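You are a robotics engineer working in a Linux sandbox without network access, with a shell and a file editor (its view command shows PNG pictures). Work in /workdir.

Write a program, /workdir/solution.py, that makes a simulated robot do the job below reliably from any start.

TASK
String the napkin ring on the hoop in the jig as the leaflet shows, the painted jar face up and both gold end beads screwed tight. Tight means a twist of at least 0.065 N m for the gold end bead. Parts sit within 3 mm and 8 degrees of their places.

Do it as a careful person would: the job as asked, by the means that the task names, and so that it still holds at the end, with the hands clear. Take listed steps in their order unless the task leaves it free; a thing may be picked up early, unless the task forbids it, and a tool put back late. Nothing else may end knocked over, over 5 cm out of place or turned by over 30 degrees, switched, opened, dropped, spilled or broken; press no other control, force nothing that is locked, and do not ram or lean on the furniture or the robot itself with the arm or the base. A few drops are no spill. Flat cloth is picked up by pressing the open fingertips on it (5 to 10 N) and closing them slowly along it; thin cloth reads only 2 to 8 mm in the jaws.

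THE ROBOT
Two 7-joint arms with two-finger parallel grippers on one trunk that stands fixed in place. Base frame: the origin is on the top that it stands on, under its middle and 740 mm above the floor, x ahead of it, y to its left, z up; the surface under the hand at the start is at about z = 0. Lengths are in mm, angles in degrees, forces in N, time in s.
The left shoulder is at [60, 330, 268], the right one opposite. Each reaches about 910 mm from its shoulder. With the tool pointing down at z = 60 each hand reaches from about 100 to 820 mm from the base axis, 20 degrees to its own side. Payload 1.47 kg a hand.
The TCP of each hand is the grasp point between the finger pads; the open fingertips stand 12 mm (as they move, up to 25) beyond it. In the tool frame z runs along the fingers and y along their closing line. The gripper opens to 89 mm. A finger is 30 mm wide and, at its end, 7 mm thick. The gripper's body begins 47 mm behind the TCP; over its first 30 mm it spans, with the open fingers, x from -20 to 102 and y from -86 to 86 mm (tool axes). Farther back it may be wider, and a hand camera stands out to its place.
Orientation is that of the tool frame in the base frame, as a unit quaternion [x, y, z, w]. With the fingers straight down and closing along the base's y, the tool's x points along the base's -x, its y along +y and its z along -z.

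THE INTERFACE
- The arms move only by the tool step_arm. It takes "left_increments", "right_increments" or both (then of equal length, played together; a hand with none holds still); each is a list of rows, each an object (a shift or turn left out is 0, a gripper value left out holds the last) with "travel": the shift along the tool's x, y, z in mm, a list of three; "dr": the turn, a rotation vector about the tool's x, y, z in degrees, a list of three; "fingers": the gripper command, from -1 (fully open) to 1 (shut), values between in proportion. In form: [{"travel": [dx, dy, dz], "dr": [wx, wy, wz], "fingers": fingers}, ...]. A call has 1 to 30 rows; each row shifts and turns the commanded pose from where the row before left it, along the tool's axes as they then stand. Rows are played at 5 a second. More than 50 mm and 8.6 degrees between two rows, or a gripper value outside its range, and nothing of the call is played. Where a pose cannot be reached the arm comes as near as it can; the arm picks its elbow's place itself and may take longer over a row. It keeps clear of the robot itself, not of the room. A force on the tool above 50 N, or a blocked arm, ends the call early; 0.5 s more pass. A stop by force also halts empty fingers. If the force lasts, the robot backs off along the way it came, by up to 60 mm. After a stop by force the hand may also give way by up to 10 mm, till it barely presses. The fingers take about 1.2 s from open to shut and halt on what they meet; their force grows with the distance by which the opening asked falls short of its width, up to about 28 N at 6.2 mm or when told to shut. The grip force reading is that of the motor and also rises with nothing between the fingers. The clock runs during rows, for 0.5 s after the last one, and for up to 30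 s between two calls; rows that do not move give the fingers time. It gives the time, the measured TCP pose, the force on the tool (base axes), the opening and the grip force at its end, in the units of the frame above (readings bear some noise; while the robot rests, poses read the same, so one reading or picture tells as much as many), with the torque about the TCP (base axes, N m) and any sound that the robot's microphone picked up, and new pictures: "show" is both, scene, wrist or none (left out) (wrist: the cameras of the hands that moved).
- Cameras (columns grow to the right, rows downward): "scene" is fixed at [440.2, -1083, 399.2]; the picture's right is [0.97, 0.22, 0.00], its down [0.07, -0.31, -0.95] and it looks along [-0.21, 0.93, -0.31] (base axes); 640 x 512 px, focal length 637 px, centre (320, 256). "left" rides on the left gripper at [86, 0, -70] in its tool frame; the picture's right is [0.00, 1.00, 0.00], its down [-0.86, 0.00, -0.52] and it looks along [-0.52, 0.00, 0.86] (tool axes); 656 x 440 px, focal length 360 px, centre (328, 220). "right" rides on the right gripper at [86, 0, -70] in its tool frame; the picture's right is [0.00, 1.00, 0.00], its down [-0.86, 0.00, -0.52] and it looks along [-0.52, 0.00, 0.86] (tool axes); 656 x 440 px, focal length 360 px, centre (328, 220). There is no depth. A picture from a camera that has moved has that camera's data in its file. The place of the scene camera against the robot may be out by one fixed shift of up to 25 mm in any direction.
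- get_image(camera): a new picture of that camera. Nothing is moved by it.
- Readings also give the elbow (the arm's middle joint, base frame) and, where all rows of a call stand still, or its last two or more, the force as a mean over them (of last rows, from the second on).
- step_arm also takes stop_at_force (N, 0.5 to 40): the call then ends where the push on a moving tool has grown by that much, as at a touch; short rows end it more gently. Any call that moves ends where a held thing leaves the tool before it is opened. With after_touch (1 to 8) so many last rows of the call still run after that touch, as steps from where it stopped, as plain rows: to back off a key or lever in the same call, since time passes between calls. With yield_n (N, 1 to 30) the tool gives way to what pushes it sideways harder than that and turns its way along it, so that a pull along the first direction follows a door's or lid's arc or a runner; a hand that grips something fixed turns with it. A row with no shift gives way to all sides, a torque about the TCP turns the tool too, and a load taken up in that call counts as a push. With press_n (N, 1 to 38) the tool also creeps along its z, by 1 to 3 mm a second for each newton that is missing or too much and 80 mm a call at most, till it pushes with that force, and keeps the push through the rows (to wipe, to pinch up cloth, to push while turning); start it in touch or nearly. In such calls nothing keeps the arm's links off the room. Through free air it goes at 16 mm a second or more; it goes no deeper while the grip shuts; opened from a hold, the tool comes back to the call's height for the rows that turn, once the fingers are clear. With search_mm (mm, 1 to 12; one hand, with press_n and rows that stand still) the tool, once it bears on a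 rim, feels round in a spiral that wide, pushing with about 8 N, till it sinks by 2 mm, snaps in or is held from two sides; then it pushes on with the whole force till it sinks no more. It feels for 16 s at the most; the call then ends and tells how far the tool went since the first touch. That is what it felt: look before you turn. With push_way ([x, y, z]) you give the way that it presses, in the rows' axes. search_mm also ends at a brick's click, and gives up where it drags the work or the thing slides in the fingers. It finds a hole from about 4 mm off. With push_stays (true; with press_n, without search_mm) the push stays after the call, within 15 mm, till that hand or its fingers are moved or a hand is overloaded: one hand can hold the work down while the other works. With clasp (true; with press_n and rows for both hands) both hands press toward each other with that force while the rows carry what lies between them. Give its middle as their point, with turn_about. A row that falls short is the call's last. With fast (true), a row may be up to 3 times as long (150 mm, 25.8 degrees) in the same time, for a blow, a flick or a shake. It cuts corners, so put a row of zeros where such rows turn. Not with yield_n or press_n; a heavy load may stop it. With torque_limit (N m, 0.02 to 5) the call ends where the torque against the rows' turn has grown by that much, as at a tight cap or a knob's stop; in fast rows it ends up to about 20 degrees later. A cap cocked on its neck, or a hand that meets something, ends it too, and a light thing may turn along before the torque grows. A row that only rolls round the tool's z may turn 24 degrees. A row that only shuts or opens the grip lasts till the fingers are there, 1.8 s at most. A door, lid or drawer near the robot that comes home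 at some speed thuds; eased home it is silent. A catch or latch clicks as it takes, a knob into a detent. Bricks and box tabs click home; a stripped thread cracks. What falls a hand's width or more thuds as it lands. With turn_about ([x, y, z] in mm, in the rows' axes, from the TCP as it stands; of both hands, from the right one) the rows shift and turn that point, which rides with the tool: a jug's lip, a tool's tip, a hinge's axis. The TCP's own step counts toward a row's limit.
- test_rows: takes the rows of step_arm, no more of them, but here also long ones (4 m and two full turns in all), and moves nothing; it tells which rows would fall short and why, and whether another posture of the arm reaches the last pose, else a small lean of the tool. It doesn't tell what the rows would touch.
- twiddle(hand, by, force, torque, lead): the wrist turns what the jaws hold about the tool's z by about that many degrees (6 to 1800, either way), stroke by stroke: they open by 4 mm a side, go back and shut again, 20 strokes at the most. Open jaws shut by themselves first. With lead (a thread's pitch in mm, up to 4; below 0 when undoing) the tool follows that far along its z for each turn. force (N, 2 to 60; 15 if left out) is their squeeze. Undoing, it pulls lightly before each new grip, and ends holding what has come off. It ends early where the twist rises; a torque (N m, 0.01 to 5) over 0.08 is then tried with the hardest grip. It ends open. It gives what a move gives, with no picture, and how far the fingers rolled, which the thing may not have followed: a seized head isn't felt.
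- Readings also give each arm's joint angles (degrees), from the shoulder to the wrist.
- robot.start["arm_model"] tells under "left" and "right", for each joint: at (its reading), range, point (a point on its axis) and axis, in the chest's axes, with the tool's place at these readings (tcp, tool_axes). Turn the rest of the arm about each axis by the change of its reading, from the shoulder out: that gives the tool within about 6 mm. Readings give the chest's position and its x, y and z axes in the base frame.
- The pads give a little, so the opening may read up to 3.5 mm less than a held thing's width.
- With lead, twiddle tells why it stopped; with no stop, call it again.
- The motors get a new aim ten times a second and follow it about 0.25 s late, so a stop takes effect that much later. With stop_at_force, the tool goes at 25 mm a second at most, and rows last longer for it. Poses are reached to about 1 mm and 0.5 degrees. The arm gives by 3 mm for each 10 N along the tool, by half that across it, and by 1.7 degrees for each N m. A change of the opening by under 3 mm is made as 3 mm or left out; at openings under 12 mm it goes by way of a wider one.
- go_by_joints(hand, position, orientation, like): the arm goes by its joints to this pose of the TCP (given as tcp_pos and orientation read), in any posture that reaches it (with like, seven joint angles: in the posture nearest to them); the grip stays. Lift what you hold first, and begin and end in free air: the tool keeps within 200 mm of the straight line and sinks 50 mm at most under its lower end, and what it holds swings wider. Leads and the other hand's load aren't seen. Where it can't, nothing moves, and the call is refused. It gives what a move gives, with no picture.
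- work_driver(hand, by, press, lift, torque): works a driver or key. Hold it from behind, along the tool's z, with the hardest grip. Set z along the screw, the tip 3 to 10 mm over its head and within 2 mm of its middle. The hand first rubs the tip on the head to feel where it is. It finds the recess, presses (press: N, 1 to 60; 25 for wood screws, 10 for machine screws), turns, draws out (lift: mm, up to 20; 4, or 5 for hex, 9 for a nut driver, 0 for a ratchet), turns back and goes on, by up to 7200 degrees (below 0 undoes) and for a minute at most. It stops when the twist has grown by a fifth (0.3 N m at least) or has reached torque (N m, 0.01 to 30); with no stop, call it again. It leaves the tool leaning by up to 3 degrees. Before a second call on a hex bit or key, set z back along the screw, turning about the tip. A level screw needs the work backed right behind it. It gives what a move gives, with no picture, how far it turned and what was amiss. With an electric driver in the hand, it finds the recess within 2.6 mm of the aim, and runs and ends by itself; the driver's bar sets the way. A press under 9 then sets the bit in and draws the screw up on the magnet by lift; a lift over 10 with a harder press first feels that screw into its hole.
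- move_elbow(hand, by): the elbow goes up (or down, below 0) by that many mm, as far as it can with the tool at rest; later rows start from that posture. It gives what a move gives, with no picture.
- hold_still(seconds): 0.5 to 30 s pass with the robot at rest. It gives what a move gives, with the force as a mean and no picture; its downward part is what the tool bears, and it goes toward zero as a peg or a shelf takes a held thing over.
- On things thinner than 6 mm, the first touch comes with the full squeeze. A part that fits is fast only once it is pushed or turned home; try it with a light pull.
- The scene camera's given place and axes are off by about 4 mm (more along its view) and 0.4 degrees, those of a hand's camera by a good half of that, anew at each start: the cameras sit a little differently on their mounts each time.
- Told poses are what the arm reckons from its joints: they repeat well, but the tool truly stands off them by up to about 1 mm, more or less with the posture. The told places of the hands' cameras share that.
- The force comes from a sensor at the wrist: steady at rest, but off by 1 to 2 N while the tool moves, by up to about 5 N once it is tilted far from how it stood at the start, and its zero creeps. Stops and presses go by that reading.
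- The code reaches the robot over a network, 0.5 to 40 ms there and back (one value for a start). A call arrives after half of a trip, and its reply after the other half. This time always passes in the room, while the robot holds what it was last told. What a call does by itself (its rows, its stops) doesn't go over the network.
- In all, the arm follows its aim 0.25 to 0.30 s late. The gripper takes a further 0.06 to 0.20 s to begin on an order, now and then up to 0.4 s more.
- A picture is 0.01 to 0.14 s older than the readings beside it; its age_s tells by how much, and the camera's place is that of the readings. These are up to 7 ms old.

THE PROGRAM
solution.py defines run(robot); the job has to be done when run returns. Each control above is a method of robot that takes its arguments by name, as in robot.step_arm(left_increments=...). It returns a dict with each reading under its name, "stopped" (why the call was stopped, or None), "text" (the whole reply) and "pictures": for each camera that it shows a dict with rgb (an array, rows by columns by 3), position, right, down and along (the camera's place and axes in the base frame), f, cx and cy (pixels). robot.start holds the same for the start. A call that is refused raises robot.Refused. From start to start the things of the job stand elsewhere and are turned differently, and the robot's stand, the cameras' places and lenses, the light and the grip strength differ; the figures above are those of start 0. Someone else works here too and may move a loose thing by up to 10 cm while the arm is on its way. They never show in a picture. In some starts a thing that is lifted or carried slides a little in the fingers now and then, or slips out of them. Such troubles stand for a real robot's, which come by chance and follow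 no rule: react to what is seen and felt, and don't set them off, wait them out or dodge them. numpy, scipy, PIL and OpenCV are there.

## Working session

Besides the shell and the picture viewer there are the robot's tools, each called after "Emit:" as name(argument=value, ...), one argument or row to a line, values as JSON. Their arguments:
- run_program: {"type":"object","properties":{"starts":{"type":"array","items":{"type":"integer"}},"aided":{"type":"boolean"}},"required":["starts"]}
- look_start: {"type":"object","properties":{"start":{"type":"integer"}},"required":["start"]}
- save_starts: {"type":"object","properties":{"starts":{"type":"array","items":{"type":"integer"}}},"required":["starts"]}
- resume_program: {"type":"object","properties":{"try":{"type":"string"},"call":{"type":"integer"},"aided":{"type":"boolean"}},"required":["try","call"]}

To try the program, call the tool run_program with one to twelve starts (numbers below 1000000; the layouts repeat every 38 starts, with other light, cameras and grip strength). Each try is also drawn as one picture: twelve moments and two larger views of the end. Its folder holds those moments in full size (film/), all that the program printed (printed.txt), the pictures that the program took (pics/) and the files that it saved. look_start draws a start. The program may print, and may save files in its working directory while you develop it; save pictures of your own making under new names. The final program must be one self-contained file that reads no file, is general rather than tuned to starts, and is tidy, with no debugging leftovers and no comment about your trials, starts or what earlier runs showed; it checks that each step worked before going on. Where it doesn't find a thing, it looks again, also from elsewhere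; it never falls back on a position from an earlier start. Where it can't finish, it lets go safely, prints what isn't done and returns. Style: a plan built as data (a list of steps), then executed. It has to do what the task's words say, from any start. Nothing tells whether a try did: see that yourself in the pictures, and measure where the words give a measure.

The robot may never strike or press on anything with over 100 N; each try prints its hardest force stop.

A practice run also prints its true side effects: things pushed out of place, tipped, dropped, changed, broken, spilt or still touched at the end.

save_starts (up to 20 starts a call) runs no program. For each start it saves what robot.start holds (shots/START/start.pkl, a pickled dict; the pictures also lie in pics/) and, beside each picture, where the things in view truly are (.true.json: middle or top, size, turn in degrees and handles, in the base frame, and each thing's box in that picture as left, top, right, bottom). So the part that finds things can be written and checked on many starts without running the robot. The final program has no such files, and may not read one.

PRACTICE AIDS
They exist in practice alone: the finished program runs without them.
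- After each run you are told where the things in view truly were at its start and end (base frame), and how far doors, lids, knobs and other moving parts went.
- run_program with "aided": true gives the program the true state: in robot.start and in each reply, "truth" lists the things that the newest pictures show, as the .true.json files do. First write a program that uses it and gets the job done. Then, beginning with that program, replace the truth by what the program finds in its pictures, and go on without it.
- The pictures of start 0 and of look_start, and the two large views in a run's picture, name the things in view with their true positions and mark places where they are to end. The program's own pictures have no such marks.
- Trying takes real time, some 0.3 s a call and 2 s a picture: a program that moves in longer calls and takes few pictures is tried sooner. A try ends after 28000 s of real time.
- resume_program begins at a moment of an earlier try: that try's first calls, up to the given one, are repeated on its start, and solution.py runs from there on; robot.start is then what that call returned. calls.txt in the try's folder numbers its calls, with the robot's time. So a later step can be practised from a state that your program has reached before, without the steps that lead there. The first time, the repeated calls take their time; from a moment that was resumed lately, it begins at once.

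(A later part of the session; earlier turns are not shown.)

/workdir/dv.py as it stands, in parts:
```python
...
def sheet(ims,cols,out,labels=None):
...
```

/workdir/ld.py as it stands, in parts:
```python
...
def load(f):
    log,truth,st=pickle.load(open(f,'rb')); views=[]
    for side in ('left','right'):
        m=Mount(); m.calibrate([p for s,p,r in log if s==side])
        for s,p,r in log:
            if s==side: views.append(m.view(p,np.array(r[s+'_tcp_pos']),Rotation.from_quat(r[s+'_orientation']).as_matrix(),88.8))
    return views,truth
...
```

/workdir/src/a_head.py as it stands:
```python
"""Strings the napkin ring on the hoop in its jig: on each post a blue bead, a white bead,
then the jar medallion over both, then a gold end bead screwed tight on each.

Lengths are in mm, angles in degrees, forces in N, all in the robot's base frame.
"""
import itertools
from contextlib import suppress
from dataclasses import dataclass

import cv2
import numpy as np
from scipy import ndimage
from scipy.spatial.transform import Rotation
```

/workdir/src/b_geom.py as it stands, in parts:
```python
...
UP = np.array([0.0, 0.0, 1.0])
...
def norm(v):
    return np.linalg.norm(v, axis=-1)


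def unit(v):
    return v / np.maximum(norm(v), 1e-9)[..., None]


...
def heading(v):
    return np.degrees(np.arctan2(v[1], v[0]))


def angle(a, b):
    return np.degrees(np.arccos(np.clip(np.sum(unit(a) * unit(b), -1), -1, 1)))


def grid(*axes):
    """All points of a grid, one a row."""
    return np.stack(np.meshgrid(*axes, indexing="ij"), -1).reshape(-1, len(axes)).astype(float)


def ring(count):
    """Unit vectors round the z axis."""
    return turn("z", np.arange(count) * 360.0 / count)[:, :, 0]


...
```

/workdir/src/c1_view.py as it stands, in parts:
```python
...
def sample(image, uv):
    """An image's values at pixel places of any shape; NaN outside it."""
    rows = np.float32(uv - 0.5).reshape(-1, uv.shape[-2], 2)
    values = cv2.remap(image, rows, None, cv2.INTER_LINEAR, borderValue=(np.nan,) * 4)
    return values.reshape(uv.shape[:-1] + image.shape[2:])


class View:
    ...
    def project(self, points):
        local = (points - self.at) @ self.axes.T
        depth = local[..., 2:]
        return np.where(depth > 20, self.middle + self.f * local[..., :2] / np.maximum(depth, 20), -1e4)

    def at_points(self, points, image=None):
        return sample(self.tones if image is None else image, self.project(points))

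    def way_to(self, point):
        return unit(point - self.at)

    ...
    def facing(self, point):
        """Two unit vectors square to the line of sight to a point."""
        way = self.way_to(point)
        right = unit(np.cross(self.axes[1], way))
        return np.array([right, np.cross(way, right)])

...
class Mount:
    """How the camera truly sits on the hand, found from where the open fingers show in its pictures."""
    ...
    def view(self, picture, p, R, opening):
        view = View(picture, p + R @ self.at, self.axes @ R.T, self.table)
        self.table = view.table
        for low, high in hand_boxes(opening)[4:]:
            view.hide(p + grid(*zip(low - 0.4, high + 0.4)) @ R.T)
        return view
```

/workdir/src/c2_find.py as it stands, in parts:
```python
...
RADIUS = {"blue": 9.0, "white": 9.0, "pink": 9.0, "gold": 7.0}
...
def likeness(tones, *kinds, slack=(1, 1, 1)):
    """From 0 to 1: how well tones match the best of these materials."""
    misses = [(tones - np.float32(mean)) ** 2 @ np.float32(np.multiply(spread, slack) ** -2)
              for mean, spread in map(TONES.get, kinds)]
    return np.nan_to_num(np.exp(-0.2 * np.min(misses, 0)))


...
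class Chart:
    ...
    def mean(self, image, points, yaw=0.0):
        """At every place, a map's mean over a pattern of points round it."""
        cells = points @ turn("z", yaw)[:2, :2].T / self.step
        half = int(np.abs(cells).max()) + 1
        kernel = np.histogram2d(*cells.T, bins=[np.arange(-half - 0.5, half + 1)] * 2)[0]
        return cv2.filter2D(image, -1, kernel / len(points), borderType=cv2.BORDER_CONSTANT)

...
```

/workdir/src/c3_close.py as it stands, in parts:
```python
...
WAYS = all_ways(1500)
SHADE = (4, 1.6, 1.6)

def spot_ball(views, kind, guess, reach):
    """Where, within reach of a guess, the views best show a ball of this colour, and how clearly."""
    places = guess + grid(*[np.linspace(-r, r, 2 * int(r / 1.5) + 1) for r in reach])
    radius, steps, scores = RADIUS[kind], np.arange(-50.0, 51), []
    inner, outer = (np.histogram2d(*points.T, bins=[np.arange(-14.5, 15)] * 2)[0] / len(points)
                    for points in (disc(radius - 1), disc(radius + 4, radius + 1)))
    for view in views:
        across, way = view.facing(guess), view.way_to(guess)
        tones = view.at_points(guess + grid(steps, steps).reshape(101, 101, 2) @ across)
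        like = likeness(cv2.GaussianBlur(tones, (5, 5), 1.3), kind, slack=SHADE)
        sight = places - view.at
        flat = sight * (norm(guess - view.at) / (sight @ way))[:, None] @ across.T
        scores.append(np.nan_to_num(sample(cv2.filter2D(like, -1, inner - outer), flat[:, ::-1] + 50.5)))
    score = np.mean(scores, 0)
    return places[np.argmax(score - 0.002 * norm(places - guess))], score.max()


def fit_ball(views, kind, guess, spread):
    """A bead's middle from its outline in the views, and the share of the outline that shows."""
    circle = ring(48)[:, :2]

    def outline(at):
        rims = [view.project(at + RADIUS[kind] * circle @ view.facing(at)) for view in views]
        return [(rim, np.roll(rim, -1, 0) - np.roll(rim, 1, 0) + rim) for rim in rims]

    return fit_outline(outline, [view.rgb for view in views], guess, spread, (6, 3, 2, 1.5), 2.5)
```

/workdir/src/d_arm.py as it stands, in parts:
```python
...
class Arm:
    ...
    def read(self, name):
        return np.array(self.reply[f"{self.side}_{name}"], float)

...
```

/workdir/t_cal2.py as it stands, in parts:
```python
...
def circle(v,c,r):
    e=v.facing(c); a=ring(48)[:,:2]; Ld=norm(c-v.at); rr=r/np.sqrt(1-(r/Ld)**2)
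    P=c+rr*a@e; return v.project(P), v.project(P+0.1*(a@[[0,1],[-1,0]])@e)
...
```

```bash
cd /workdir
cat > ld2.py <<'E'
import pickle,glob,os,sys,warnings
exec(''.join(open('/workdir/src/'+f).read() for f in ('a_head.py','b_geom.py','c1_view.py','c2_find.py','c3_close.py','d_arm.py','e_bench.py')))
import dv
np.set_printoptions(suppress=True,linewidth=200,precision=2)
def entries(run): return pickle.load(open(f'/workdir/runs/{run}/log.pkl','rb'))
def mkview(e):
    m=Mount(); m.at,m.axes,m.table=e['mount']; pic=dict(e['pic']); pic['rgb']=cv2.imdecode(pic['rgb'],1)
    v=m.view(pic,*e['pose'],e['opening']); v.e=e; v.raw=pic['rgb']; return v
def groups(run,pred=lambda tag:tag!='survey'):
    G={}
    for e in entries(run):
        if pred(e['tag']): G.setdefault(e['tag'],[]).append(e)
    return G
def face(v,c,half=13,n=130):
    a=(np.arange(n)-(n-1)/2)/n*2*half
    P=c+grid(a,a)[:,::-1].reshape(n,n,2)@v.facing(c)
    return np.uint8(np.clip(np.nan_to_num(cv2.remap(np.float32(v.raw),np.float32(v.project(P)-0.5),None,cv2.INTER_CUBIC)),0,255))
def true_hole(t): return -UP if not t['tilt'] else None
E
cat > t_ball.py <<'E'
exec(open('ld2.py').read())
ims=[];labs=[]
for run in sys.argv[1:]:
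    for tag,E in groups(run).items():
        kind=tag.split()[0]; xy=np.array(eval(tag.split()[1]))
        t=[t for e in E for t in e['truth'] if norm(np.array(t['centre'][:2])-xy)<2][0]; c=np.array(t['centre'],float)
        V=[mkview(e) for e in E]
        g,s=spot_ball(V[:2],kind,c+[5,-4,6],(12,12,12)); f2,sh=fit_ball(V[:2],kind,g,(3,3,3)); f,sh6=fit_ball(V,kind,f2,(3,3,3))
        print(run,tag,t['tilt'],'spot',g-c,'%.2f'%s,'fit2',f2-f,'%.2f'%sh,'fit6',f-c,'%.2f'%sh6,''.join(e['side'][0] for e in E))
        for v in V:
            im=face(v,f); cv2.circle(im,(65,65),int(RADIUS[kind]*5),(255,0,0),1) if 0 else 0
            w=-v.way_to(f); ims.append(im); labs.append('t%d %d/%d'%(t['tilt'],heading(w),np.degrees(np.arcsin(w[2]))))
        while len(ims)%6: ims.append(ims[0]*0); labs.append('')
dv.sheet(ims,12,'v/o.png',labs)
E
python3 t_ball.py 018_start11 018_start14 018_start15 018_start18
```

```text
018_start11 white 108,-164 114 spot [0.5 0.5 1.5] 0.77 fit2 [-0.39 -0.07 -0.39] 0.99 fit6 [0.81 0.44 0.3 ] 0.82 rrrrrr
018_start11 blue 87,4 0 spot [-1. -1.  3.] 0.26 fit2 [-0.62 -1.93  1.77] 0.49 fit6 [ 0.19 -0.4   0.42] 0.55 rrrrll
018_start11 gold 249,-447 0 spot [-1.   0.5  0. ] 0.75 fit2 [-0.3  -0.15  0.41] 0.76 fit6 [-0.42 -0.02 -0.37] 0.69 llrrrr
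018_start11 gold 284,-406 129 spot [ 0.5 -1.   0. ] 0.72 fit2 [ 0.55 -0.05 -1.1 ] 0.74 fit6 [-0.01 -0.56  0.17] 0.61 rrrrrr
018_start14 blue 329,-215 0 spot [ 0.5 -1.   1.5] 0.45 fit2 [ 0.46 -0.1  -0.18] 0.64 fit6 [-0.02 -0.23  0.36] 0.53 rrrrrr
018_start14 gold 491,-22 0 spot [0.5 0.5 0. ] 0.78 fit2 [-0.12  0.16 -0.58] 0.57 fit6 [ 0.14  0.04 -0.83] 0.67 rrrrrr
018_start14 gold 655,-175 57 spot [0.5 0.5 0. ] 0.76 fit2 [ 0.21 -0.14  0.2 ] 0.78 fit6 [-0.36  0.02 -0.73] 0.69 rrrrrr
018_start15 blue 707,72 0 spot [-1.   0.5  0. ] 0.47 fit2 [-0.14  0.12 -0.32] 0.57 fit6 [-0.98  1.05 -2.07] 0.45 rrrlll
018_start15 blue 817,-15 0 spot [0.5 0.5 3. ] 0.26 fit2 [0.41 0.64 2.64] 0.46 fit6 [ 0.83 -0.75  0.01] 0.46 llllll
018_start15 gold 437,82 180 spot [-1.  -1.   1.5] 0.66 fit2 [0.33 0.02 0.82] 0.52 fit6 [-0.77 -0.49  0.53] 0.64 llllll
018_start18 blue 239,-120 114 spot [ 2.  -1.   1.5] 0.21 fit2 [ 0.48 -0.55 -0.08] 0.59 fit6 [ 0.03 -0.25  0.25] 0.52 rrrrrr
018_start18 blue 73,27 114 spot [0.5 2.  3. ] 0.23 fit2 [-0.15  0.07 -0.  ] 0.67 fit6 [-0.17 -0.41  0.1 ] 0.59 rrrrll
018_start18 gold 563,-320 0 spot [0.5 0.5 0. ] 0.72 fit2 [-0.02  0.21 -0.24] 0.78 fit6 [ 0.54 -0.15 -0.61] 0.89 rrrrrr
```

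View /workdir/v/o.png

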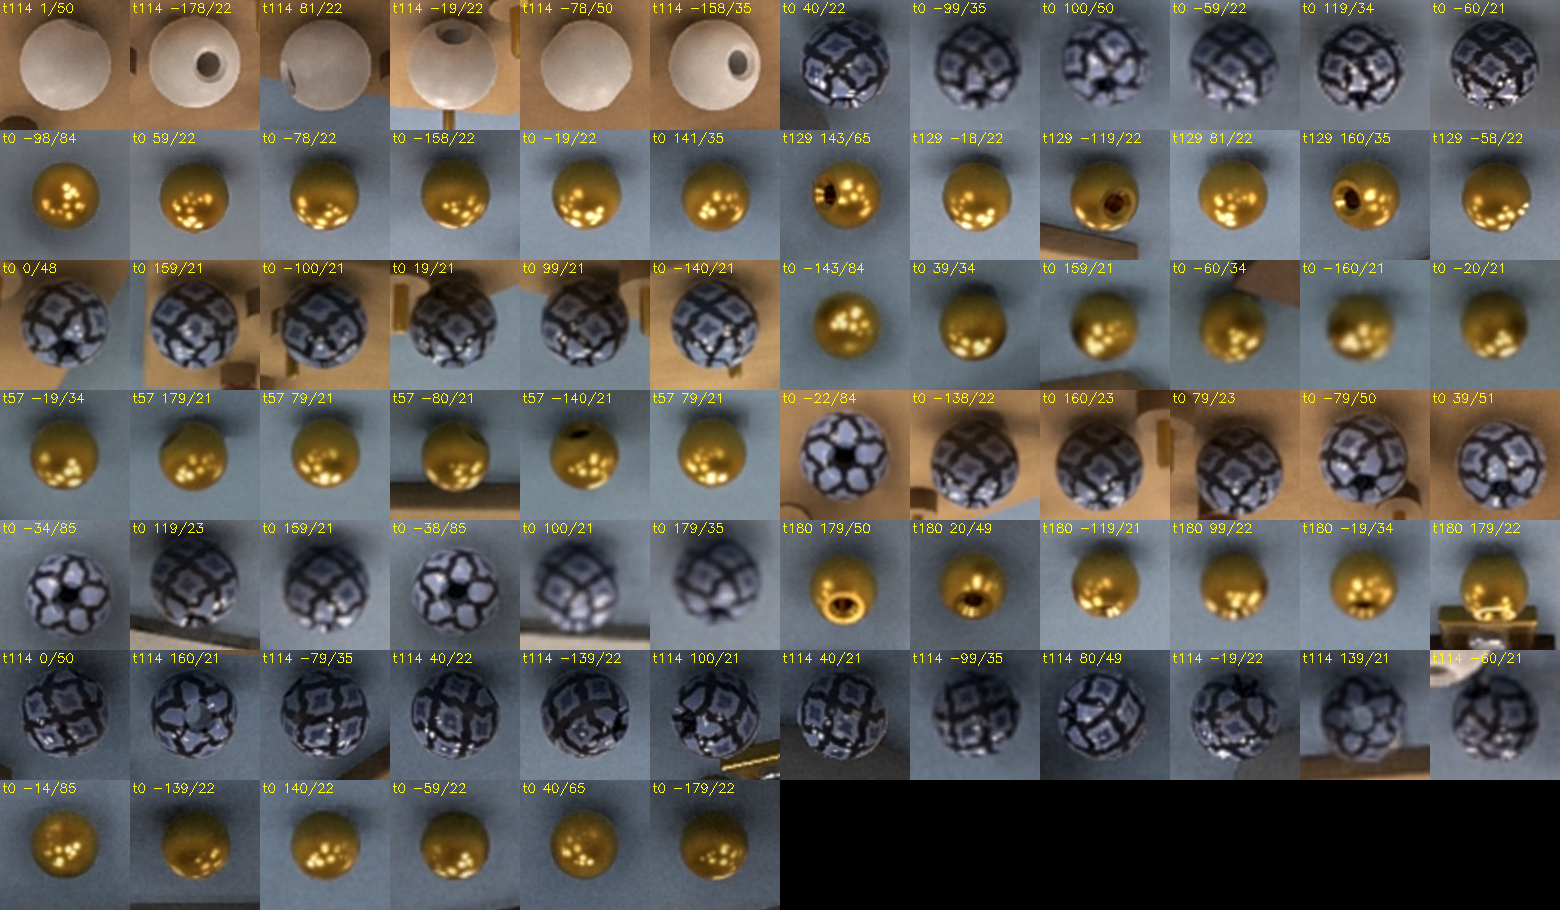

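```bash
cd /workdir; python3 - <<'E'
s=open('src/c3_close.py').read()
a=s.index('def spot_ball'); b=s.index('def fit_ball')
s=s[:a]+'''def ball_map(view, kind, guess):
    """For a square facing the camera round a guess, half a mm a cell: how well a bead's colour and rim show there."""
    radius, steps = RADIUS[kind], np.arange(-32, 32.1, 0.5)
    square = guess + grid(steps, steps).reshape(len(steps), -1, 2) @ view.facing(guess)
    cells = grid(steps, steps)[:, ::-1].reshape(len(steps), -1, 2) * 2 + len(steps) / 2
    rgb = cv2.GaussianBlur(view.at_points(square, view.rgb), (3, 3), 0.7)
    like = likeness(cv2.GaussianBlur(view.at_points(square), (11, 11), 2.5), kind, slack=SHADE)
    colour = rim = 0
    for way in ring(40)[:, :2] * 2:
        inner, outer, beyond = (sample(rgb, cells + way * (radius + r)) for r in (-0.7, 0.7, 2.1))
        rim += np.nan_to_num(np.tanh(norm(outer - inner) / 30) - 0.7 * np.tanh(norm(beyond - outer) / 30))
        colour += np.nan_to_num(sample(like, cells + way * radius * 0.6) - sample(like, cells + way * (radius + 3)))
    return np.float32(np.dstack([colour, rim]) / 40)


def spot_ball(views, kind, guess, reach):
    """Where, within reach of a guess, the views best show a bead of this kind, and how clear its colour is."""
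    maps, best = [ball_map(view, kind, guess) for view in views], guess
    for span in (np.array(reach), np.minimum(reach, 1.5)):
        places = best + grid(*[np.linspace(-r, r, 2 * int(np.clip(r, 5, 15)) + 1) for r in span])
        shown = 0
        for view, image in zip(views, maps):
            sight = places - view.at
            flat = sight * (norm(guess - view.at) / (sight @ view.way_to(guess)))[:, None] @ view.facing(guess).T
            shown += np.nan_to_num(sample(image, flat[:, ::-1] * 2 + len(image) / 2)) / len(views)
        index = np.argmax(shown @ [0.7, 1.0] - 0.003 * norm(places - guess))
        best = places[index]
    return best, shown[index]


'''+s[b:].replace("(6, 3, 2, 1.5), 2.5","(2, 1.5), 2.5")
open('src/c3_close.py','w').write(s)
s=open('t_ball.py').read()
s=s.replace("'%.2f'%s,","s,").replace("f,sh6=fit_ball(V,kind,f2,(3,3,3))","f,sh6=fit_ball(V,kind,spot_ball(V,kind,f2,(4,4,4))[0],(3,3,3))").replace("'spot',g-c","'spot',g-f")
s=s.replace("        for v in V:\n","""        if kind=='blue' and not t['tilt']:
            th=np.radians(np.arange(0,180,1.0))[:,None]; ph=np.radians(np.arange(0,360,1.0)+t['yaw'])[None]
            D=np.dstack([np.sin(th)*np.cos(ph),np.sin(th)*np.sin(ph),np.cos(th)+0*ph]); num=0;den=1e-9
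            for v in V:
                w=np.clip(D@-v.way_to(f)-0.2,0,1)**4; val=v.at_points(f+9*D)[...,0]; w=w*~np.isnan(val); num+=w*np.nan_to_num(val); den+=w
            U.append(np.uint8(np.clip((num/den+2)*110,0,255)))
        for v in V:
""").replace("ims=[];","U=[];ims=[];")+"dv.sheet(U,3,'v/u.png')\n"
open('t_ball.py','w').write(s)
E
time python3 t_ball.py 018_start11 018_start14 018_start15 018_start18
```

```text
018_start11 white 108,-164 114 spot [-0.52 -0.14  0.  ] [0.83 0.68] fit2 [-0.4  -0.07 -0.4 ] 1.00 fit6 [0.82 0.44 0.3 ] 0.82 rrrrrr
018_start11 blue 87,4 0 spot [-0.21 -0.03  0.59] [0.29 0.53] fit2 [-0.15 -0.24 -0.22] 0.52 fit6 [ 0.21 -0.37  0.41] 0.56 rrrrll
018_start11 gold 249,-447 0 spot [0.03 0.02 0.96] [0.84 0.66] fit2 [-0.29 -0.14  0.42] 0.76 fit6 [-0.43 -0.02 -0.36] 0.68 llrrrr
018_start11 gold 284,-406 129 spot [ 0.27 -0.17  0.25] [0.79 0.62] fit2 [ 0.06 -0.21  0.06] 0.64 fit6 [-0.27 -0.53  0.45] 0.67 rrrrrr
018_start14 blue 329,-215 0 spot [-0.66 -0.07  0.61] [0.49 0.42] fit2 [ 0.18 -0.29 -0.25] 0.55 fit6 [-0.04 -0.23  0.39] 0.53 rrrrrr
018_start14 gold 491,-22 0 spot [-0.15  0.27  0.49] [0.86 0.6 ] fit2 [-0.42  0.22  0.17] 0.66 fit6 [ 0.15  0.03 -0.79] 0.68 rrrrrr
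018_start14 gold 655,-175 57 spot [ 0.97 -0.28  0.68] [0.85 0.62] fit2 [ 0.23 -0.1   0.15] 0.76 fit6 [-0.37 -0.02 -0.68] 0.69 rrrrrr
018_start15 blue 707,72 0 spot [ 0.18  1.23 -0.52] [0.6  0.48] fit2 [ 0.21  1.25 -0.83] 0.58 fit6 [-0.88  0.07  0.52] 0.42 rrrlll
018_start15 blue 817,-15 0 spot [ 1.22 -1.66 -0.56] [0.27 0.36] fit2 [ 1.43 -1.68 -0.71] 0.66 fit6 [-0.52  0.36  0.26] 0.47 llllll
018_start15 gold 437,82 180 spot [ 0.43 -0.1   1.41] [0.78 0.55] fit2 [0.28 0.01 0.82] 0.50 fit6 [-0.73 -0.5   0.59] 0.61 llllll
018_start18 blue 239,-120 114 spot [ 1.63 -0.64 -0.72] [0.23 0.45] fit2 [ 2.14 -1.02 -1.1 ] 0.64 fit6 [ 0.07 -0.36  0.32] 0.55 rrrrrr
018_start18 blue 73,27 114 spot [-0.14  0.07 -0.08] [0.22 0.49] fit2 [ 0.02 -0.06 -0.31] 0.72 fit6 [-0.46 -0.37  0.38] 0.58 rrrrll
018_start18 gold 563,-320 0 spot [0.07 0.15 0.31] [0.78 0.59] fit2 [-0.02  0.21 -0.22] 0.79 fit6 [ 0.53 -0.15 -0.61] 0.89 rrrrrr
real	0m12.978s
user	0m13.035s
sys	0m0.111s
```

View /workdir/v/u.png

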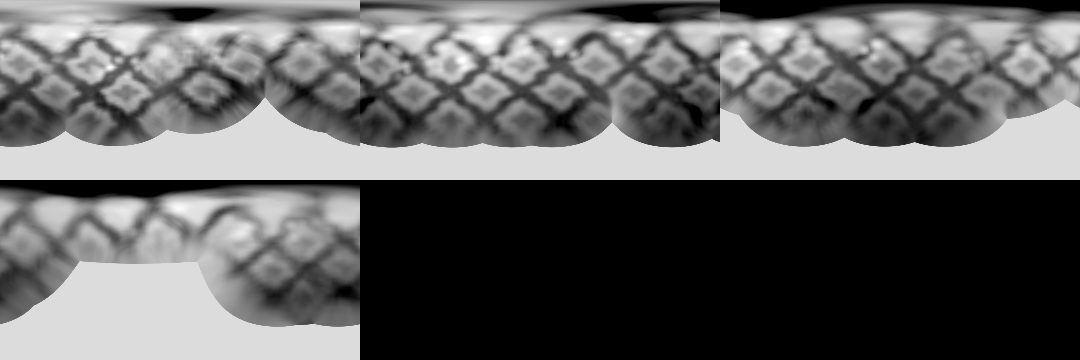

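```bash
cd /workdir; cat >> src/c3_close.py <<'E'


def surface(view, kind, at):
    """A bead's brightness, less its slow changes, in each of WAYS, and how squarely the view shows each."""
    way = view.way_to(at)
    centre = fit_ball([view], kind, spot_ball([view], kind, at, (2, 2, 2))[0], (1, 1, 1))[0]
    centre -= way * ((centre - at) @ way)
    light = view.at_points(centre + 0.96 * RADIUS[kind] * WAYS)[:, 0]
    weight = np.clip((WAYS @ -way - 0.3) / 0.3, 0, 1) * ~np.isnan(light)
    light = np.nan_to_num(light)
    light = np.minimum(light, np.percentile(light[weight > 0], 50 if kind == "gold" else 90))
    near = np.exp(7 * (WAYS @ WAYS.T)) * weight
    return light - near @ light / near.sum(1), weight


def find_hole(surfaces, kind):
    """The way that a bead's hole opens, and how clearly: a dark spot, or the axis of the blue bead's lattice."""
    cosines = np.clip(WAYS @ WAYS.T, -1, 1)
    light, weight = sum(a * b for a, b in surfaces), sum(b for _, b in surfaces)
    if kind == "blue":
        east = unit(np.cross(UP, WAYS))
        around = np.exp(5j * np.arctan2(np.cross(WAYS, east) @ WAYS.T, east @ WAYS.T))
        across, band = K * np.arcsin(cosines), np.abs(cosines) < 0.93
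        waves = [(band * np.cos(n * across) * around ** n) @ light / weight.sum() for n in (1, 2)]
        spins = np.exp(2j * np.pi * np.arange(24) / 24)
        global DBG; DBG=waves
        score = -np.real(np.outer(waves[0], spins) + B * np.outer(waves[1], spins ** 2)).min(1)
    else:
        cap = (cosines if kind == "gold" else np.abs(cosines)) > np.cos(1.7 / RADIUS[kind])
        score = -(cap @ light) / (cap @ weight + 0.5 * cap.sum(1) / (1 + (kind != "gold")))
    global SC; SC=score
    return WAYS[np.argmax(score)], score.max()
K=6.55;B=1.0
E
cat > t_hole.py <<'E'
exec(open('ld2.py').read())
D=[]
if not os.path.exists('/tmp/holes.pkl') or len(sys.argv)>1:
  for run in sys.argv[1:]:
    for tag,E in groups(run).items():
        kind=tag.split()[0]; xy=np.array(eval(tag.split()[1]))
        t=[t for e in E for t in e['truth'] if norm(np.array(t['centre'][:2])-xy)<2][0]; c=np.array(t['centre'],float)
        V=[mkview(e) for e in E]
        f,sh6=fit_ball(V,kind,spot_ball(V,kind,c,(4,4,4))[0],(3,3,3))
        D.append((run,tag,kind,t,[surface(v,kind,f) for v in V]))
  pickle.dump(D,open('/tmp/holes.pkl','wb'))
D=pickle.load(open('/tmp/holes.pkl','rb'))
def desc(S,kind):
    h,s=find_hole(S,kind); far=np.abs(WAYS@h)<0.85 if kind!='gold' else WAYS@h<0.85
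    if kind!='gold' and h[2]>0: h=-h
    return '%3.0f/%4.0f %.2f(%.2f)'%(angle(h,-UP),heading(h),s,SC[far].max())
for run,tag,kind,t,S in D:
    print('%-14s'%tag,'t%3d y%4d'%(t['tilt'],t['yaw']),'ALL',desc(S,kind),'| two',desc(S[:2],kind),'|',' ; '.join(desc([s],kind) for s in S[:4]))
for k in (5.5,6,6.3,6.6,7):
    K=k; o=[]
    for run,tag,kind,t,S in D:
        if kind=='blue':
            find_hole(S,kind); i=SC.argmax(); o.append((abs(DBG[0][i]),abs(DBG[1][i]),np.cos(np.angle(DBG[1][i]/DBG[0][i]**2))))
    print(k,np.mean(o,0)*[10,10,1])
E
python3 t_hole.py 018_start11 018_start14 018_start15 018_start18
```

```text
white 108,-164 t114 y  59 ALL  63/ -14 0.48(0.06) | two  63/ -14 0.52(0.08) |  77/ -18 0.10(0.05) ;  63/ -14 0.52(0.11) ;  56/ -36 0.17(0.10) ;  75/ -15 0.36(0.05)
blue 87,4      t  0 y -74 ALL   2/-180 0.14(0.07) | two   2/-180 0.15(0.07) |   2/-156 0.17(0.11) ;   4/  67 0.15(0.09) ;   6/-127 0.15(0.12) ;   5/  95 0.12(0.09)
gold 249,-447  t  0 y  87 ALL  59/ -83 0.13(0.12) | two  61/  46 0.12(0.07) | 116/ -17 0.04(0.03) ;  61/  46 0.12(0.08) ;  65/ -74 0.14(0.10) ;  72/-157 0.11(0.08)
gold 284,-406  t129 y -47 ALL 133/-171 0.38(0.12) | two 143/-169 0.59(0.11) | 143/-169 0.59(0.05) ;  56/ -36 0.11(0.07) ; 125/-140 0.54(0.10) ;  57/  62 0.11(0.07)
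blue 329,-215  t  0 y  68 ALL   2/-180 0.13(0.06) | two   2/-156 0.14(0.08) |   2/-180 0.14(0.10) ;   4/ -42 0.17(0.10) ;   4/  67 0.16(0.10) ;   4/  67 0.13(0.09)
gold 491,-22   t  0 y  66 ALL 109/ -71 0.19(0.13) | two 127/ -95 0.18(0.13) | 127/ -95 0.18(0.07) ;  66/  43 0.13(0.13) ; 114/-146 0.22(0.12) ; 110/ -79 0.18(0.09)
gold 655,-175  t 57 y 129 ALL  74/-132 0.40(0.12) | two  72/-137 0.15(0.09) |  74/ -27 0.09(0.07) ;  72/-137 0.15(0.08) ; 128/  55 0.09(0.08) ;  66/-114 0.16(0.12)
blue 707,72    t  0 y  -4 ALL   2/-156 0.13(0.06) | two   4/ -42 0.14(0.09) |   4/ -42 0.17(0.14) ;   2/-180 0.13(0.08) ;   2/-156 0.13(0.08) ;   6/-127 0.13(0.09)
blue 817,-15   t  0 y-177 ALL   4/ -42 0.09(0.05) | two  58/-155 0.07(0.06) |  52/ 130 0.13(0.13) ;   5/ -71 0.12(0.08) ;   4/ -42 0.13(0.08) ;   4/  67 0.17(0.13)
gold 437,82    t180 y-113 ALL 158/   3 0.34(0.15) | two 158/   3 0.39(0.28) | 168/ 178 0.49(0.09) ; 161/  15 0.58(0.13) ;  53/-125 0.15(0.07) ;  59/ 107 0.11(0.07)
blue 239,-120  t114 y  72 ALL  67/ -29 0.16(0.06) | two  67/ -29 0.16(0.07) |  64/ -27 0.18(0.12) ;  67/ -29 0.17(0.09) ;  64/ -27 0.18(0.11) ;  67/ -29 0.17(0.10)
blue 73,27     t114 y-135 ALL  64/ -34 0.14(0.06) | two  64/ -34 0.16(0.07) |  64/ -34 0.18(0.13) ;  64/ -34 0.16(0.10) ;  65/ -39 0.20(0.14) ;  64/ -34 0.15(0.09)
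gold 563,-320  t  0 y-128 ALL  63/ -66 0.13(0.11) | two  61/-124 0.12(0.10) | 122/ 163 0.09(0.06) ;  61/-124 0.12(0.10) ;  58/ 127 0.09(0.07) ;  63/ -66 0.13(0.08)
5.5 [ 0.72  0.38 -0.99]
6 [ 0.81  0.52 -1.  ]
6.3 [ 0.82  0.54 -1.  ]
6.6 [ 0.81  0.5  -1.  ]
7 [ 0.75  0.4  -1.  ]
```

```bash
cd /workdir; sed -i 's/light = view.at_points(centre + 0.96 \* RADIUS\[kind\] \* WAYS)/light = view.at_points(centre + MARKS[kind] * WAYS)/; s/np.cos(1.7 \/ RADIUS\[kind\])/np.cos(1.5 \/ MARKS[kind])/; s/^K=6.55;B=1.0/K=6.3;B=1.0/; s/^SHADE = .*/&\nMARKS = {"blue": 8.8, "white": 7.4, "gold": 5.1}  # how far from a bead'"'"'s middle its pattern or its hole shows/' src/c3_close.py; sed -i '/^for k in (5.5/,$d' t_hole.py; python3 t_hole.py 018_start11 018_start14 018_start15 018_start18 | grep -v blue
```

```text
white 108,-164 t114 y  59 ALL  60/ -19 0.48(0.04) | two  60/ -19 0.48(0.05) |  74/ 143 0.05(0.03) ;  60/ -19 0.48(0.07) ;  57/  82 0.07(0.04) ;  67/ -11 0.36(0.07)
gold 249,-447  t  0 y  87 ALL  57/ -76 0.11(0.11) | two  56/  49 0.07(0.06) | 158/   3 0.08(0.04) ; 143/  21 0.08(0.07) ;  57/ -76 0.11(0.08) ;  59/-168 0.10(0.09)
gold 284,-406  t129 y -47 ALL 129/-155 0.65(0.07) | two 134/-158 0.61(0.07) | 134/-158 0.61(0.07) ; 131/ -25 0.08(0.05) ; 127/-148 0.44(0.04) ; 150/  18 0.07(0.05)
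gold 491,-22   t  0 y  66 ALL 105/ -88 0.22(0.14) | two 111/ -99 0.13(0.07) | 111/ -99 0.13(0.10) ; 133/  19 0.07(0.06) ; 103/-133 0.15(0.06) ; 108/ -83 0.15(0.03)
gold 655,-175  t 57 y 129 ALL  49/-130 0.52(0.09) | two 141/   9 0.09(0.07) | 141/   9 0.09(0.07) ;  64/-171 0.06(0.05) ; 135/  44 0.08(0.04) ;  52/ -73 0.09(0.08)
gold 437,82    t180 y-113 ALL 169/ -12 0.37(0.12) | two 169/ -12 0.43(0.15) | 174/-170 0.50(0.06) ; 166/   8 0.55(0.15) ; 132/-151 0.07(0.06) ;  54/ 110 0.07(0.06)
gold 563,-320  t  0 y-128 ALL  62/ 164 0.12(0.10) | two  55/-133 0.08(0.07) | 154/ -42 0.06(0.04) ; 142/ -96 0.08(0.08) ;  58/ 127 0.07(0.07) ;  55/ -68 0.10(0.07)
```

```bash
cd /workdir; ls; cat mk.sh; wc -l src/*; cat src/a_head.py src/b_geom.py
```

```text
crop.py
dv.py
grip.py
kin0.py
ld.py
ld2.py
lg.py
lib0.py
mast.py
mk.sh
mont.py
pics
runs
shots
solution.py
src
start0
t_ball.py
t_cal.py
t_cal2.py
t_col.py
t_cov.py
t_dim.py
t_find.py
t_hole.py
t_ortho.py
t_stat.py
tab.py
v
#!/bin/bash
# mk.sh extra parts...
cd /workdir/src; cat a_head.py b_geom.py c1_view.py c2_find.py c3_close.py d_arm.py e_bench.py "$@" > ../solution.py
   14 src/a_head.py
  231 src/b_geom.py
  157 src/c1_view.py
  145 src/c2_find.py
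   81 src/c3_close.py
    3 src/c_stub.py
  171 src/d_arm.py
  143 src/e_bench.py
   64 src/k_test.py
   15 src/x1.py
   19 src/x2.py
   60 src/x_lib.py
   15 src/z_dev.py
   21 src/z_survey.py
 1139 total
"""Strings the napkin ring on the hoop in its jig: on each post a blue bead, a white bead,
then the jar medallion over both, then a gold end bead screwed tight on each.

Lengths are in mm, angles in degrees, forces in N, all in the robot's base frame.
"""
import itertools
from contextlib import suppress
from dataclasses import dataclass

import cv2
import numpy as np
from scipy import ndimage
from scipy.spatial.transform import Rotation


# ---------------------------------------------------------------- geometry

UP = np.array([0.0, 0.0, 1.0])


class Trouble(Exception):
    """A move or a check has failed."""


def turn(axis, degrees):
    """Rotation matrix, or a stack of them, about the x, y or z axis."""
    a = np.radians(np.asarray(degrees, float))
    i, j = {"x": (1, 2), "y": (2, 0), "z": (0, 1)}[axis]
    R = np.tile(np.eye(3), a.shape + (1, 1))
    R[..., i, i] = R[..., j, j] = np.cos(a)
    R[..., j, i] = np.sin(a)
    R[..., i, j] = -np.sin(a)
    return R


def tool_axes(yaw, lean=0.0):
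    """Fingers down, the camera looking toward yaw; a positive lean lifts the camera."""
    return turn("z", yaw) @ turn("y", lean) @ np.diag([-1.0, 1.0, -1.0])


def norm(v):
    return np.linalg.norm(v, axis=-1)


def unit(v):
    return v / np.maximum(norm(v), 1e-9)[..., None]


def wrap(degrees, period=360.0):
    return (degrees + period / 2) % period - period / 2


def heading(v):
    return np.degrees(np.arctan2(v[1], v[0]))


def angle(a, b):
    return np.degrees(np.arccos(np.clip(np.sum(unit(a) * unit(b), -1), -1, 1)))


def grid(*axes):
    """All points of a grid, one a row."""
    return np.stack(np.meshgrid(*axes, indexing="ij"), -1).reshape(-1, len(axes)).astype(float)


def ring(count):
    """Unit vectors round the z axis."""
    return turn("z", np.arange(count) * 360.0 / count)[:, :, 0]


def all_ways(count):
    """Unit vectors spread evenly over the sphere."""
    z = 1 - (2 * np.arange(count) + 1) / count
    return turn("z", np.arange(count) * 137.508)[:, :, 0] * np.sqrt(1 - z * z)[:, None] + np.outer(z, UP)


@dataclass
class Frame:
    """Where a thing stands: a point of it and its turn about the vertical."""
    at: np.ndarray
    yaw: float

    def place(self, local):
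        return self.at + np.asarray(local, float) @ turn("z", self.yaw).T

    def local(self, points):
        return (np.asarray(points, float) - self.at) @ turn("z", self.yaw)


# ---------------------------------------------------------------- the arm's build

UPPER_ARM = np.array([52.5, 0.0, 293.0])
FOREARM = np.array([-77.5, 0.0, 342.5])
WRIST = np.array([-76.0, 0.0, 246.7])
OPEN = 88.8


def tip_reach(opening):
    """How far the fingertips stand beyond the TCP."""
    return float(np.interp(opening, [0, 13, 22, 31, 44, 55, 67, 78, OPEN],
                           [24.3, 25.3, 25.4, 24.9, 23.6, 21.9, 19.5, 16.4, 12.4]))


def hand_boxes(opening):
    """The gripper with its camera as boxes (low corner, high corner) in the tool frame."""
    pad, tip = opening / 2, tip_reach(opening)
    boxes = [((-16, -pad - 46, -70), (16, pad + 46, tip - 56)),
             ((-24, -53, -100), (24, 53, -45)),
             ((-38, -50, -160), (38, 50, -80)),
             ((20, -16, -125), (104, 16, -50))]
    for thick, top, end in ((7, tip - 12, tip), (13.5, tip - 38, tip - 12), (30, tip - 58, tip - 38)):
        boxes += [((-15, pad, top), (15, pad + thick, end)), ((-15, -pad - thick, top), (15, -pad, end))]
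    return np.array(boxes, float)


class Kinematics:
    """Forward and inverse kinematics of one arm."""

    def __init__(self, start, side):
        model = start["arm_model"][side]
        self.shoulder = np.add(model["point"][0], start["chest position"])
        sign = np.sign(model["axis"][0][2])
        self.signs = np.array([sign, 1, sign, 1, sign, 1, sign])
        self.range = np.array(model["range"], float)

    def forward(self, q):
        """TCP, tool axes, elbow and wrist for joint angles q (one set or many)."""
        q = np.asarray(q, float) * self.signs
        upper = turn("z", q[..., 0]) @ turn("y", q[..., 1]) @ turn("z", q[..., 2])
        fore = upper @ turn("y", q[..., 3])
        hand = fore @ turn("z", q[..., 4]) @ turn("y", q[..., 5])
        elbow = self.shoulder + upper @ UPPER_ARM
        wrist = elbow + fore @ FOREARM
        return wrist + hand @ WRIST, hand @ turn("z", q[..., 6] + 180), elbow, wrist

    def inverse(self, p, R):
        """Postures that reach a pose, found in closed form for each of many last joint angles."""
        q7 = np.arange(-165.0, 166.0, 3.0)
        hand = R @ turn("z", -q7 - 180)
        span = p - hand @ WRIST - self.shoulder
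        bend = (norm(span) ** 2 - norm(UPPER_ARM) ** 2 - norm(FOREARM) ** 2) / (2 * norm(UPPER_ARM) * norm(FOREARM))
        q7, hand, span, bend = (a[np.abs(bend) < 0.97] for a in (q7, hand, span, bend))
        q4 = np.degrees(np.arccos(bend)) + angle(UPPER_ARM, FOREARM)
        knee = turn("y", q4)
        line, side = unit(UPPER_ARM + knee @ FOREARM), np.broadcast_to([0.0, 1.0, 0.0], span.shape)
        rest = np.stack([line, np.cross(side, line), side], 1)
        fore = np.einsum("nij,nj->ni", rest, knee[:, :, 2])
        # The elbow swings round the shoulder-wrist line till the forearm is square to the wrist's hinge.
        line, hinge = unit(span), hand[:, :, 1]
        along = np.sum(line * hinge, 1)
        across = hinge - along[:, None] * line
        swing = -fore[:, 0] * along / (fore[:, 1] * np.maximum(norm(across), 1e-9))
        found = []
        for way in (1, -1):
            aside = way * np.sqrt(np.clip(1 - swing ** 2, 0, 1))
            out = swing[:, None] * unit(across) + aside[:, None] * np.cross(line, unit(across))
            upper = np.stack([line, out, np.cross(line, out)], -1) @ rest
            W = np.swapaxes(upper @ knee, 1, 2) @ hand
            q = np.degrees([np.arctan2(upper[:, 1, 2], upper[:, 0, 2]), np.arccos(np.clip(upper[:, 2, 2], -1, 1)),
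                            np.arctan2(upper[:, 2, 1], -upper[:, 2, 0]), np.radians(q4),
                            np.arctan2(-W[:, 0, 1], W[:, 1, 1]), np.arctan2(-W[:, 2, 0], W[:, 2, 2]),
                            np.radians(q7)]).T[np.abs(swing) <= 1]
            found += [q, wrap(q * [1, -1, 1, 1, 1, 1, 1] + [180, 0, 180, 0, 0, 0, 0])]
        q = np.vstack(found) * self.signs
        return q[self.slack(q).min(1) > 4]

    def slack(self, q):
        return np.minimum(q - self.range[:, 0], self.range[:, 1] - q)

    def strain(self, q):
        """How awkward postures are: elbow low, links twisted, joints near their ends."""
        _, _, elbow, wrist = self.forward(q)
        line = unit(wrist - self.shoulder)
        out = elbow - self.shoulder
        out = unit(out - np.sum(out * line, -1)[..., None] * line)
        swing = angle(out, UP - line[..., 2:] * line)
        tight = np.clip(1 - self.slack(q) / [25, 25, 25, 18, 25, 25, 45], 0, 1)
        return (swing / 30) ** 2 + (q[..., 2] / 90) ** 2 + (q[..., 4] / 90) ** 2 + 3 * (tight ** 2).sum(-1)


# ---------------------------------------------------------------- what is in the way

def balls(points, radius):
    points = np.reshape(points, (-1, 3))
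    return np.column_stack([points, np.full(len(points), float(radius))])


def block(low, high, radius):
    """Balls that line the inside of a box."""
    low, high = np.add(low, radius), np.subtract(high, radius)
    points = grid(*[np.linspace(a, b, int(np.ceil((b - a) / (1.2 * radius))) + 1) for a, b in zip(low, high)])
    return points[(np.isclose(points, low) | np.isclose(points, high)).any(1)]


def rod(a, b, radius):
    return balls(np.linspace(a, b, int(norm(np.subtract(b, a)) / radius) + 2), radius)


def trunk():
    """The camera mast between the arms, with its foot and bracket."""
    foot = np.vstack([ring(36) * 44 + z * UP for z in (6, 15, 25, 35)] + [ring(18) * 30 + z * UP for z in (50, 70)])
    return np.vstack([balls(foot, 9), balls(block((-110, -27, 82), (82, 27, 98), 8), 13),
                      rod((0, 0, 98), (-150, 0, 700), 26)])


class Room:
    """Obstacles as balls (x, y, z, radius), by name, above a level that the hand keeps over."""

    def __init__(self):
        self.things = {"trunk": trunk()}
        self.level = 0.0

    def cloud(self, without=()):
        return np.vstack([points for name, points in self.things.items() if name not in without])


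def hand_gap(cloud, p, R, boxes, level=0.0):
    """Least distances of the hand at a pose from the obstacles and from the level below."""
    middle, half = boxes.mean(1), (boxes[:, 1] - boxes[:, 0]) / 2
    height = (p[2] + middle @ R[2] - half @ np.abs(R[2])).min() - level
    local = (cloud[:, :3] - p) @ R
    near = (np.abs(local - [30, 0, -65]) < np.add([120, 135, 135], cloud[:, 3:])).all(1)
    outside = np.maximum(np.abs(local[near, None] - middle) - half, 0)
    gaps = np.sqrt(np.einsum("ijk,ijk->ij", outside, outside).min(1, initial=1e6)) - cloud[near, 3]
    return gaps.min(initial=40.0), height


def link_balls(kinematics, q):
    """Balls along the links, from the shoulder to the gripper's flange."""
    p, R, elbow, wrist = kinematics.forward(q)
    return np.vstack([rod(kinematics.shoulder, elbow, 62), rod(elbow, wrist, 56),
                      rod(p - 250 * R[:, 2], p - 175 * R[:, 2], 48)])


def ball_gap(a, b):
    squares = (a[:, :3] ** 2).sum(1)[:, None] + (b[:, :3] ** 2).sum(1) - 2 * a[:, :3] @ b[:, :3].T
    return (np.sqrt(np.maximum(squares, 0)) - a[:, 3:] - b[:, 3]).min()



def in_sight(cloud, eye, point, margin):
    """Whether the line of sight to a point passes all obstacles by a margin, but for its last stretch."""
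    way, length = unit(eye - point), norm(eye - point)
    along = np.clip((cloud[:, :3] - point) @ way, 14, length)
    return (norm(cloud[:, :3] - point - along[:, None] * way) - cloud[:, 3]).min() > margin
```

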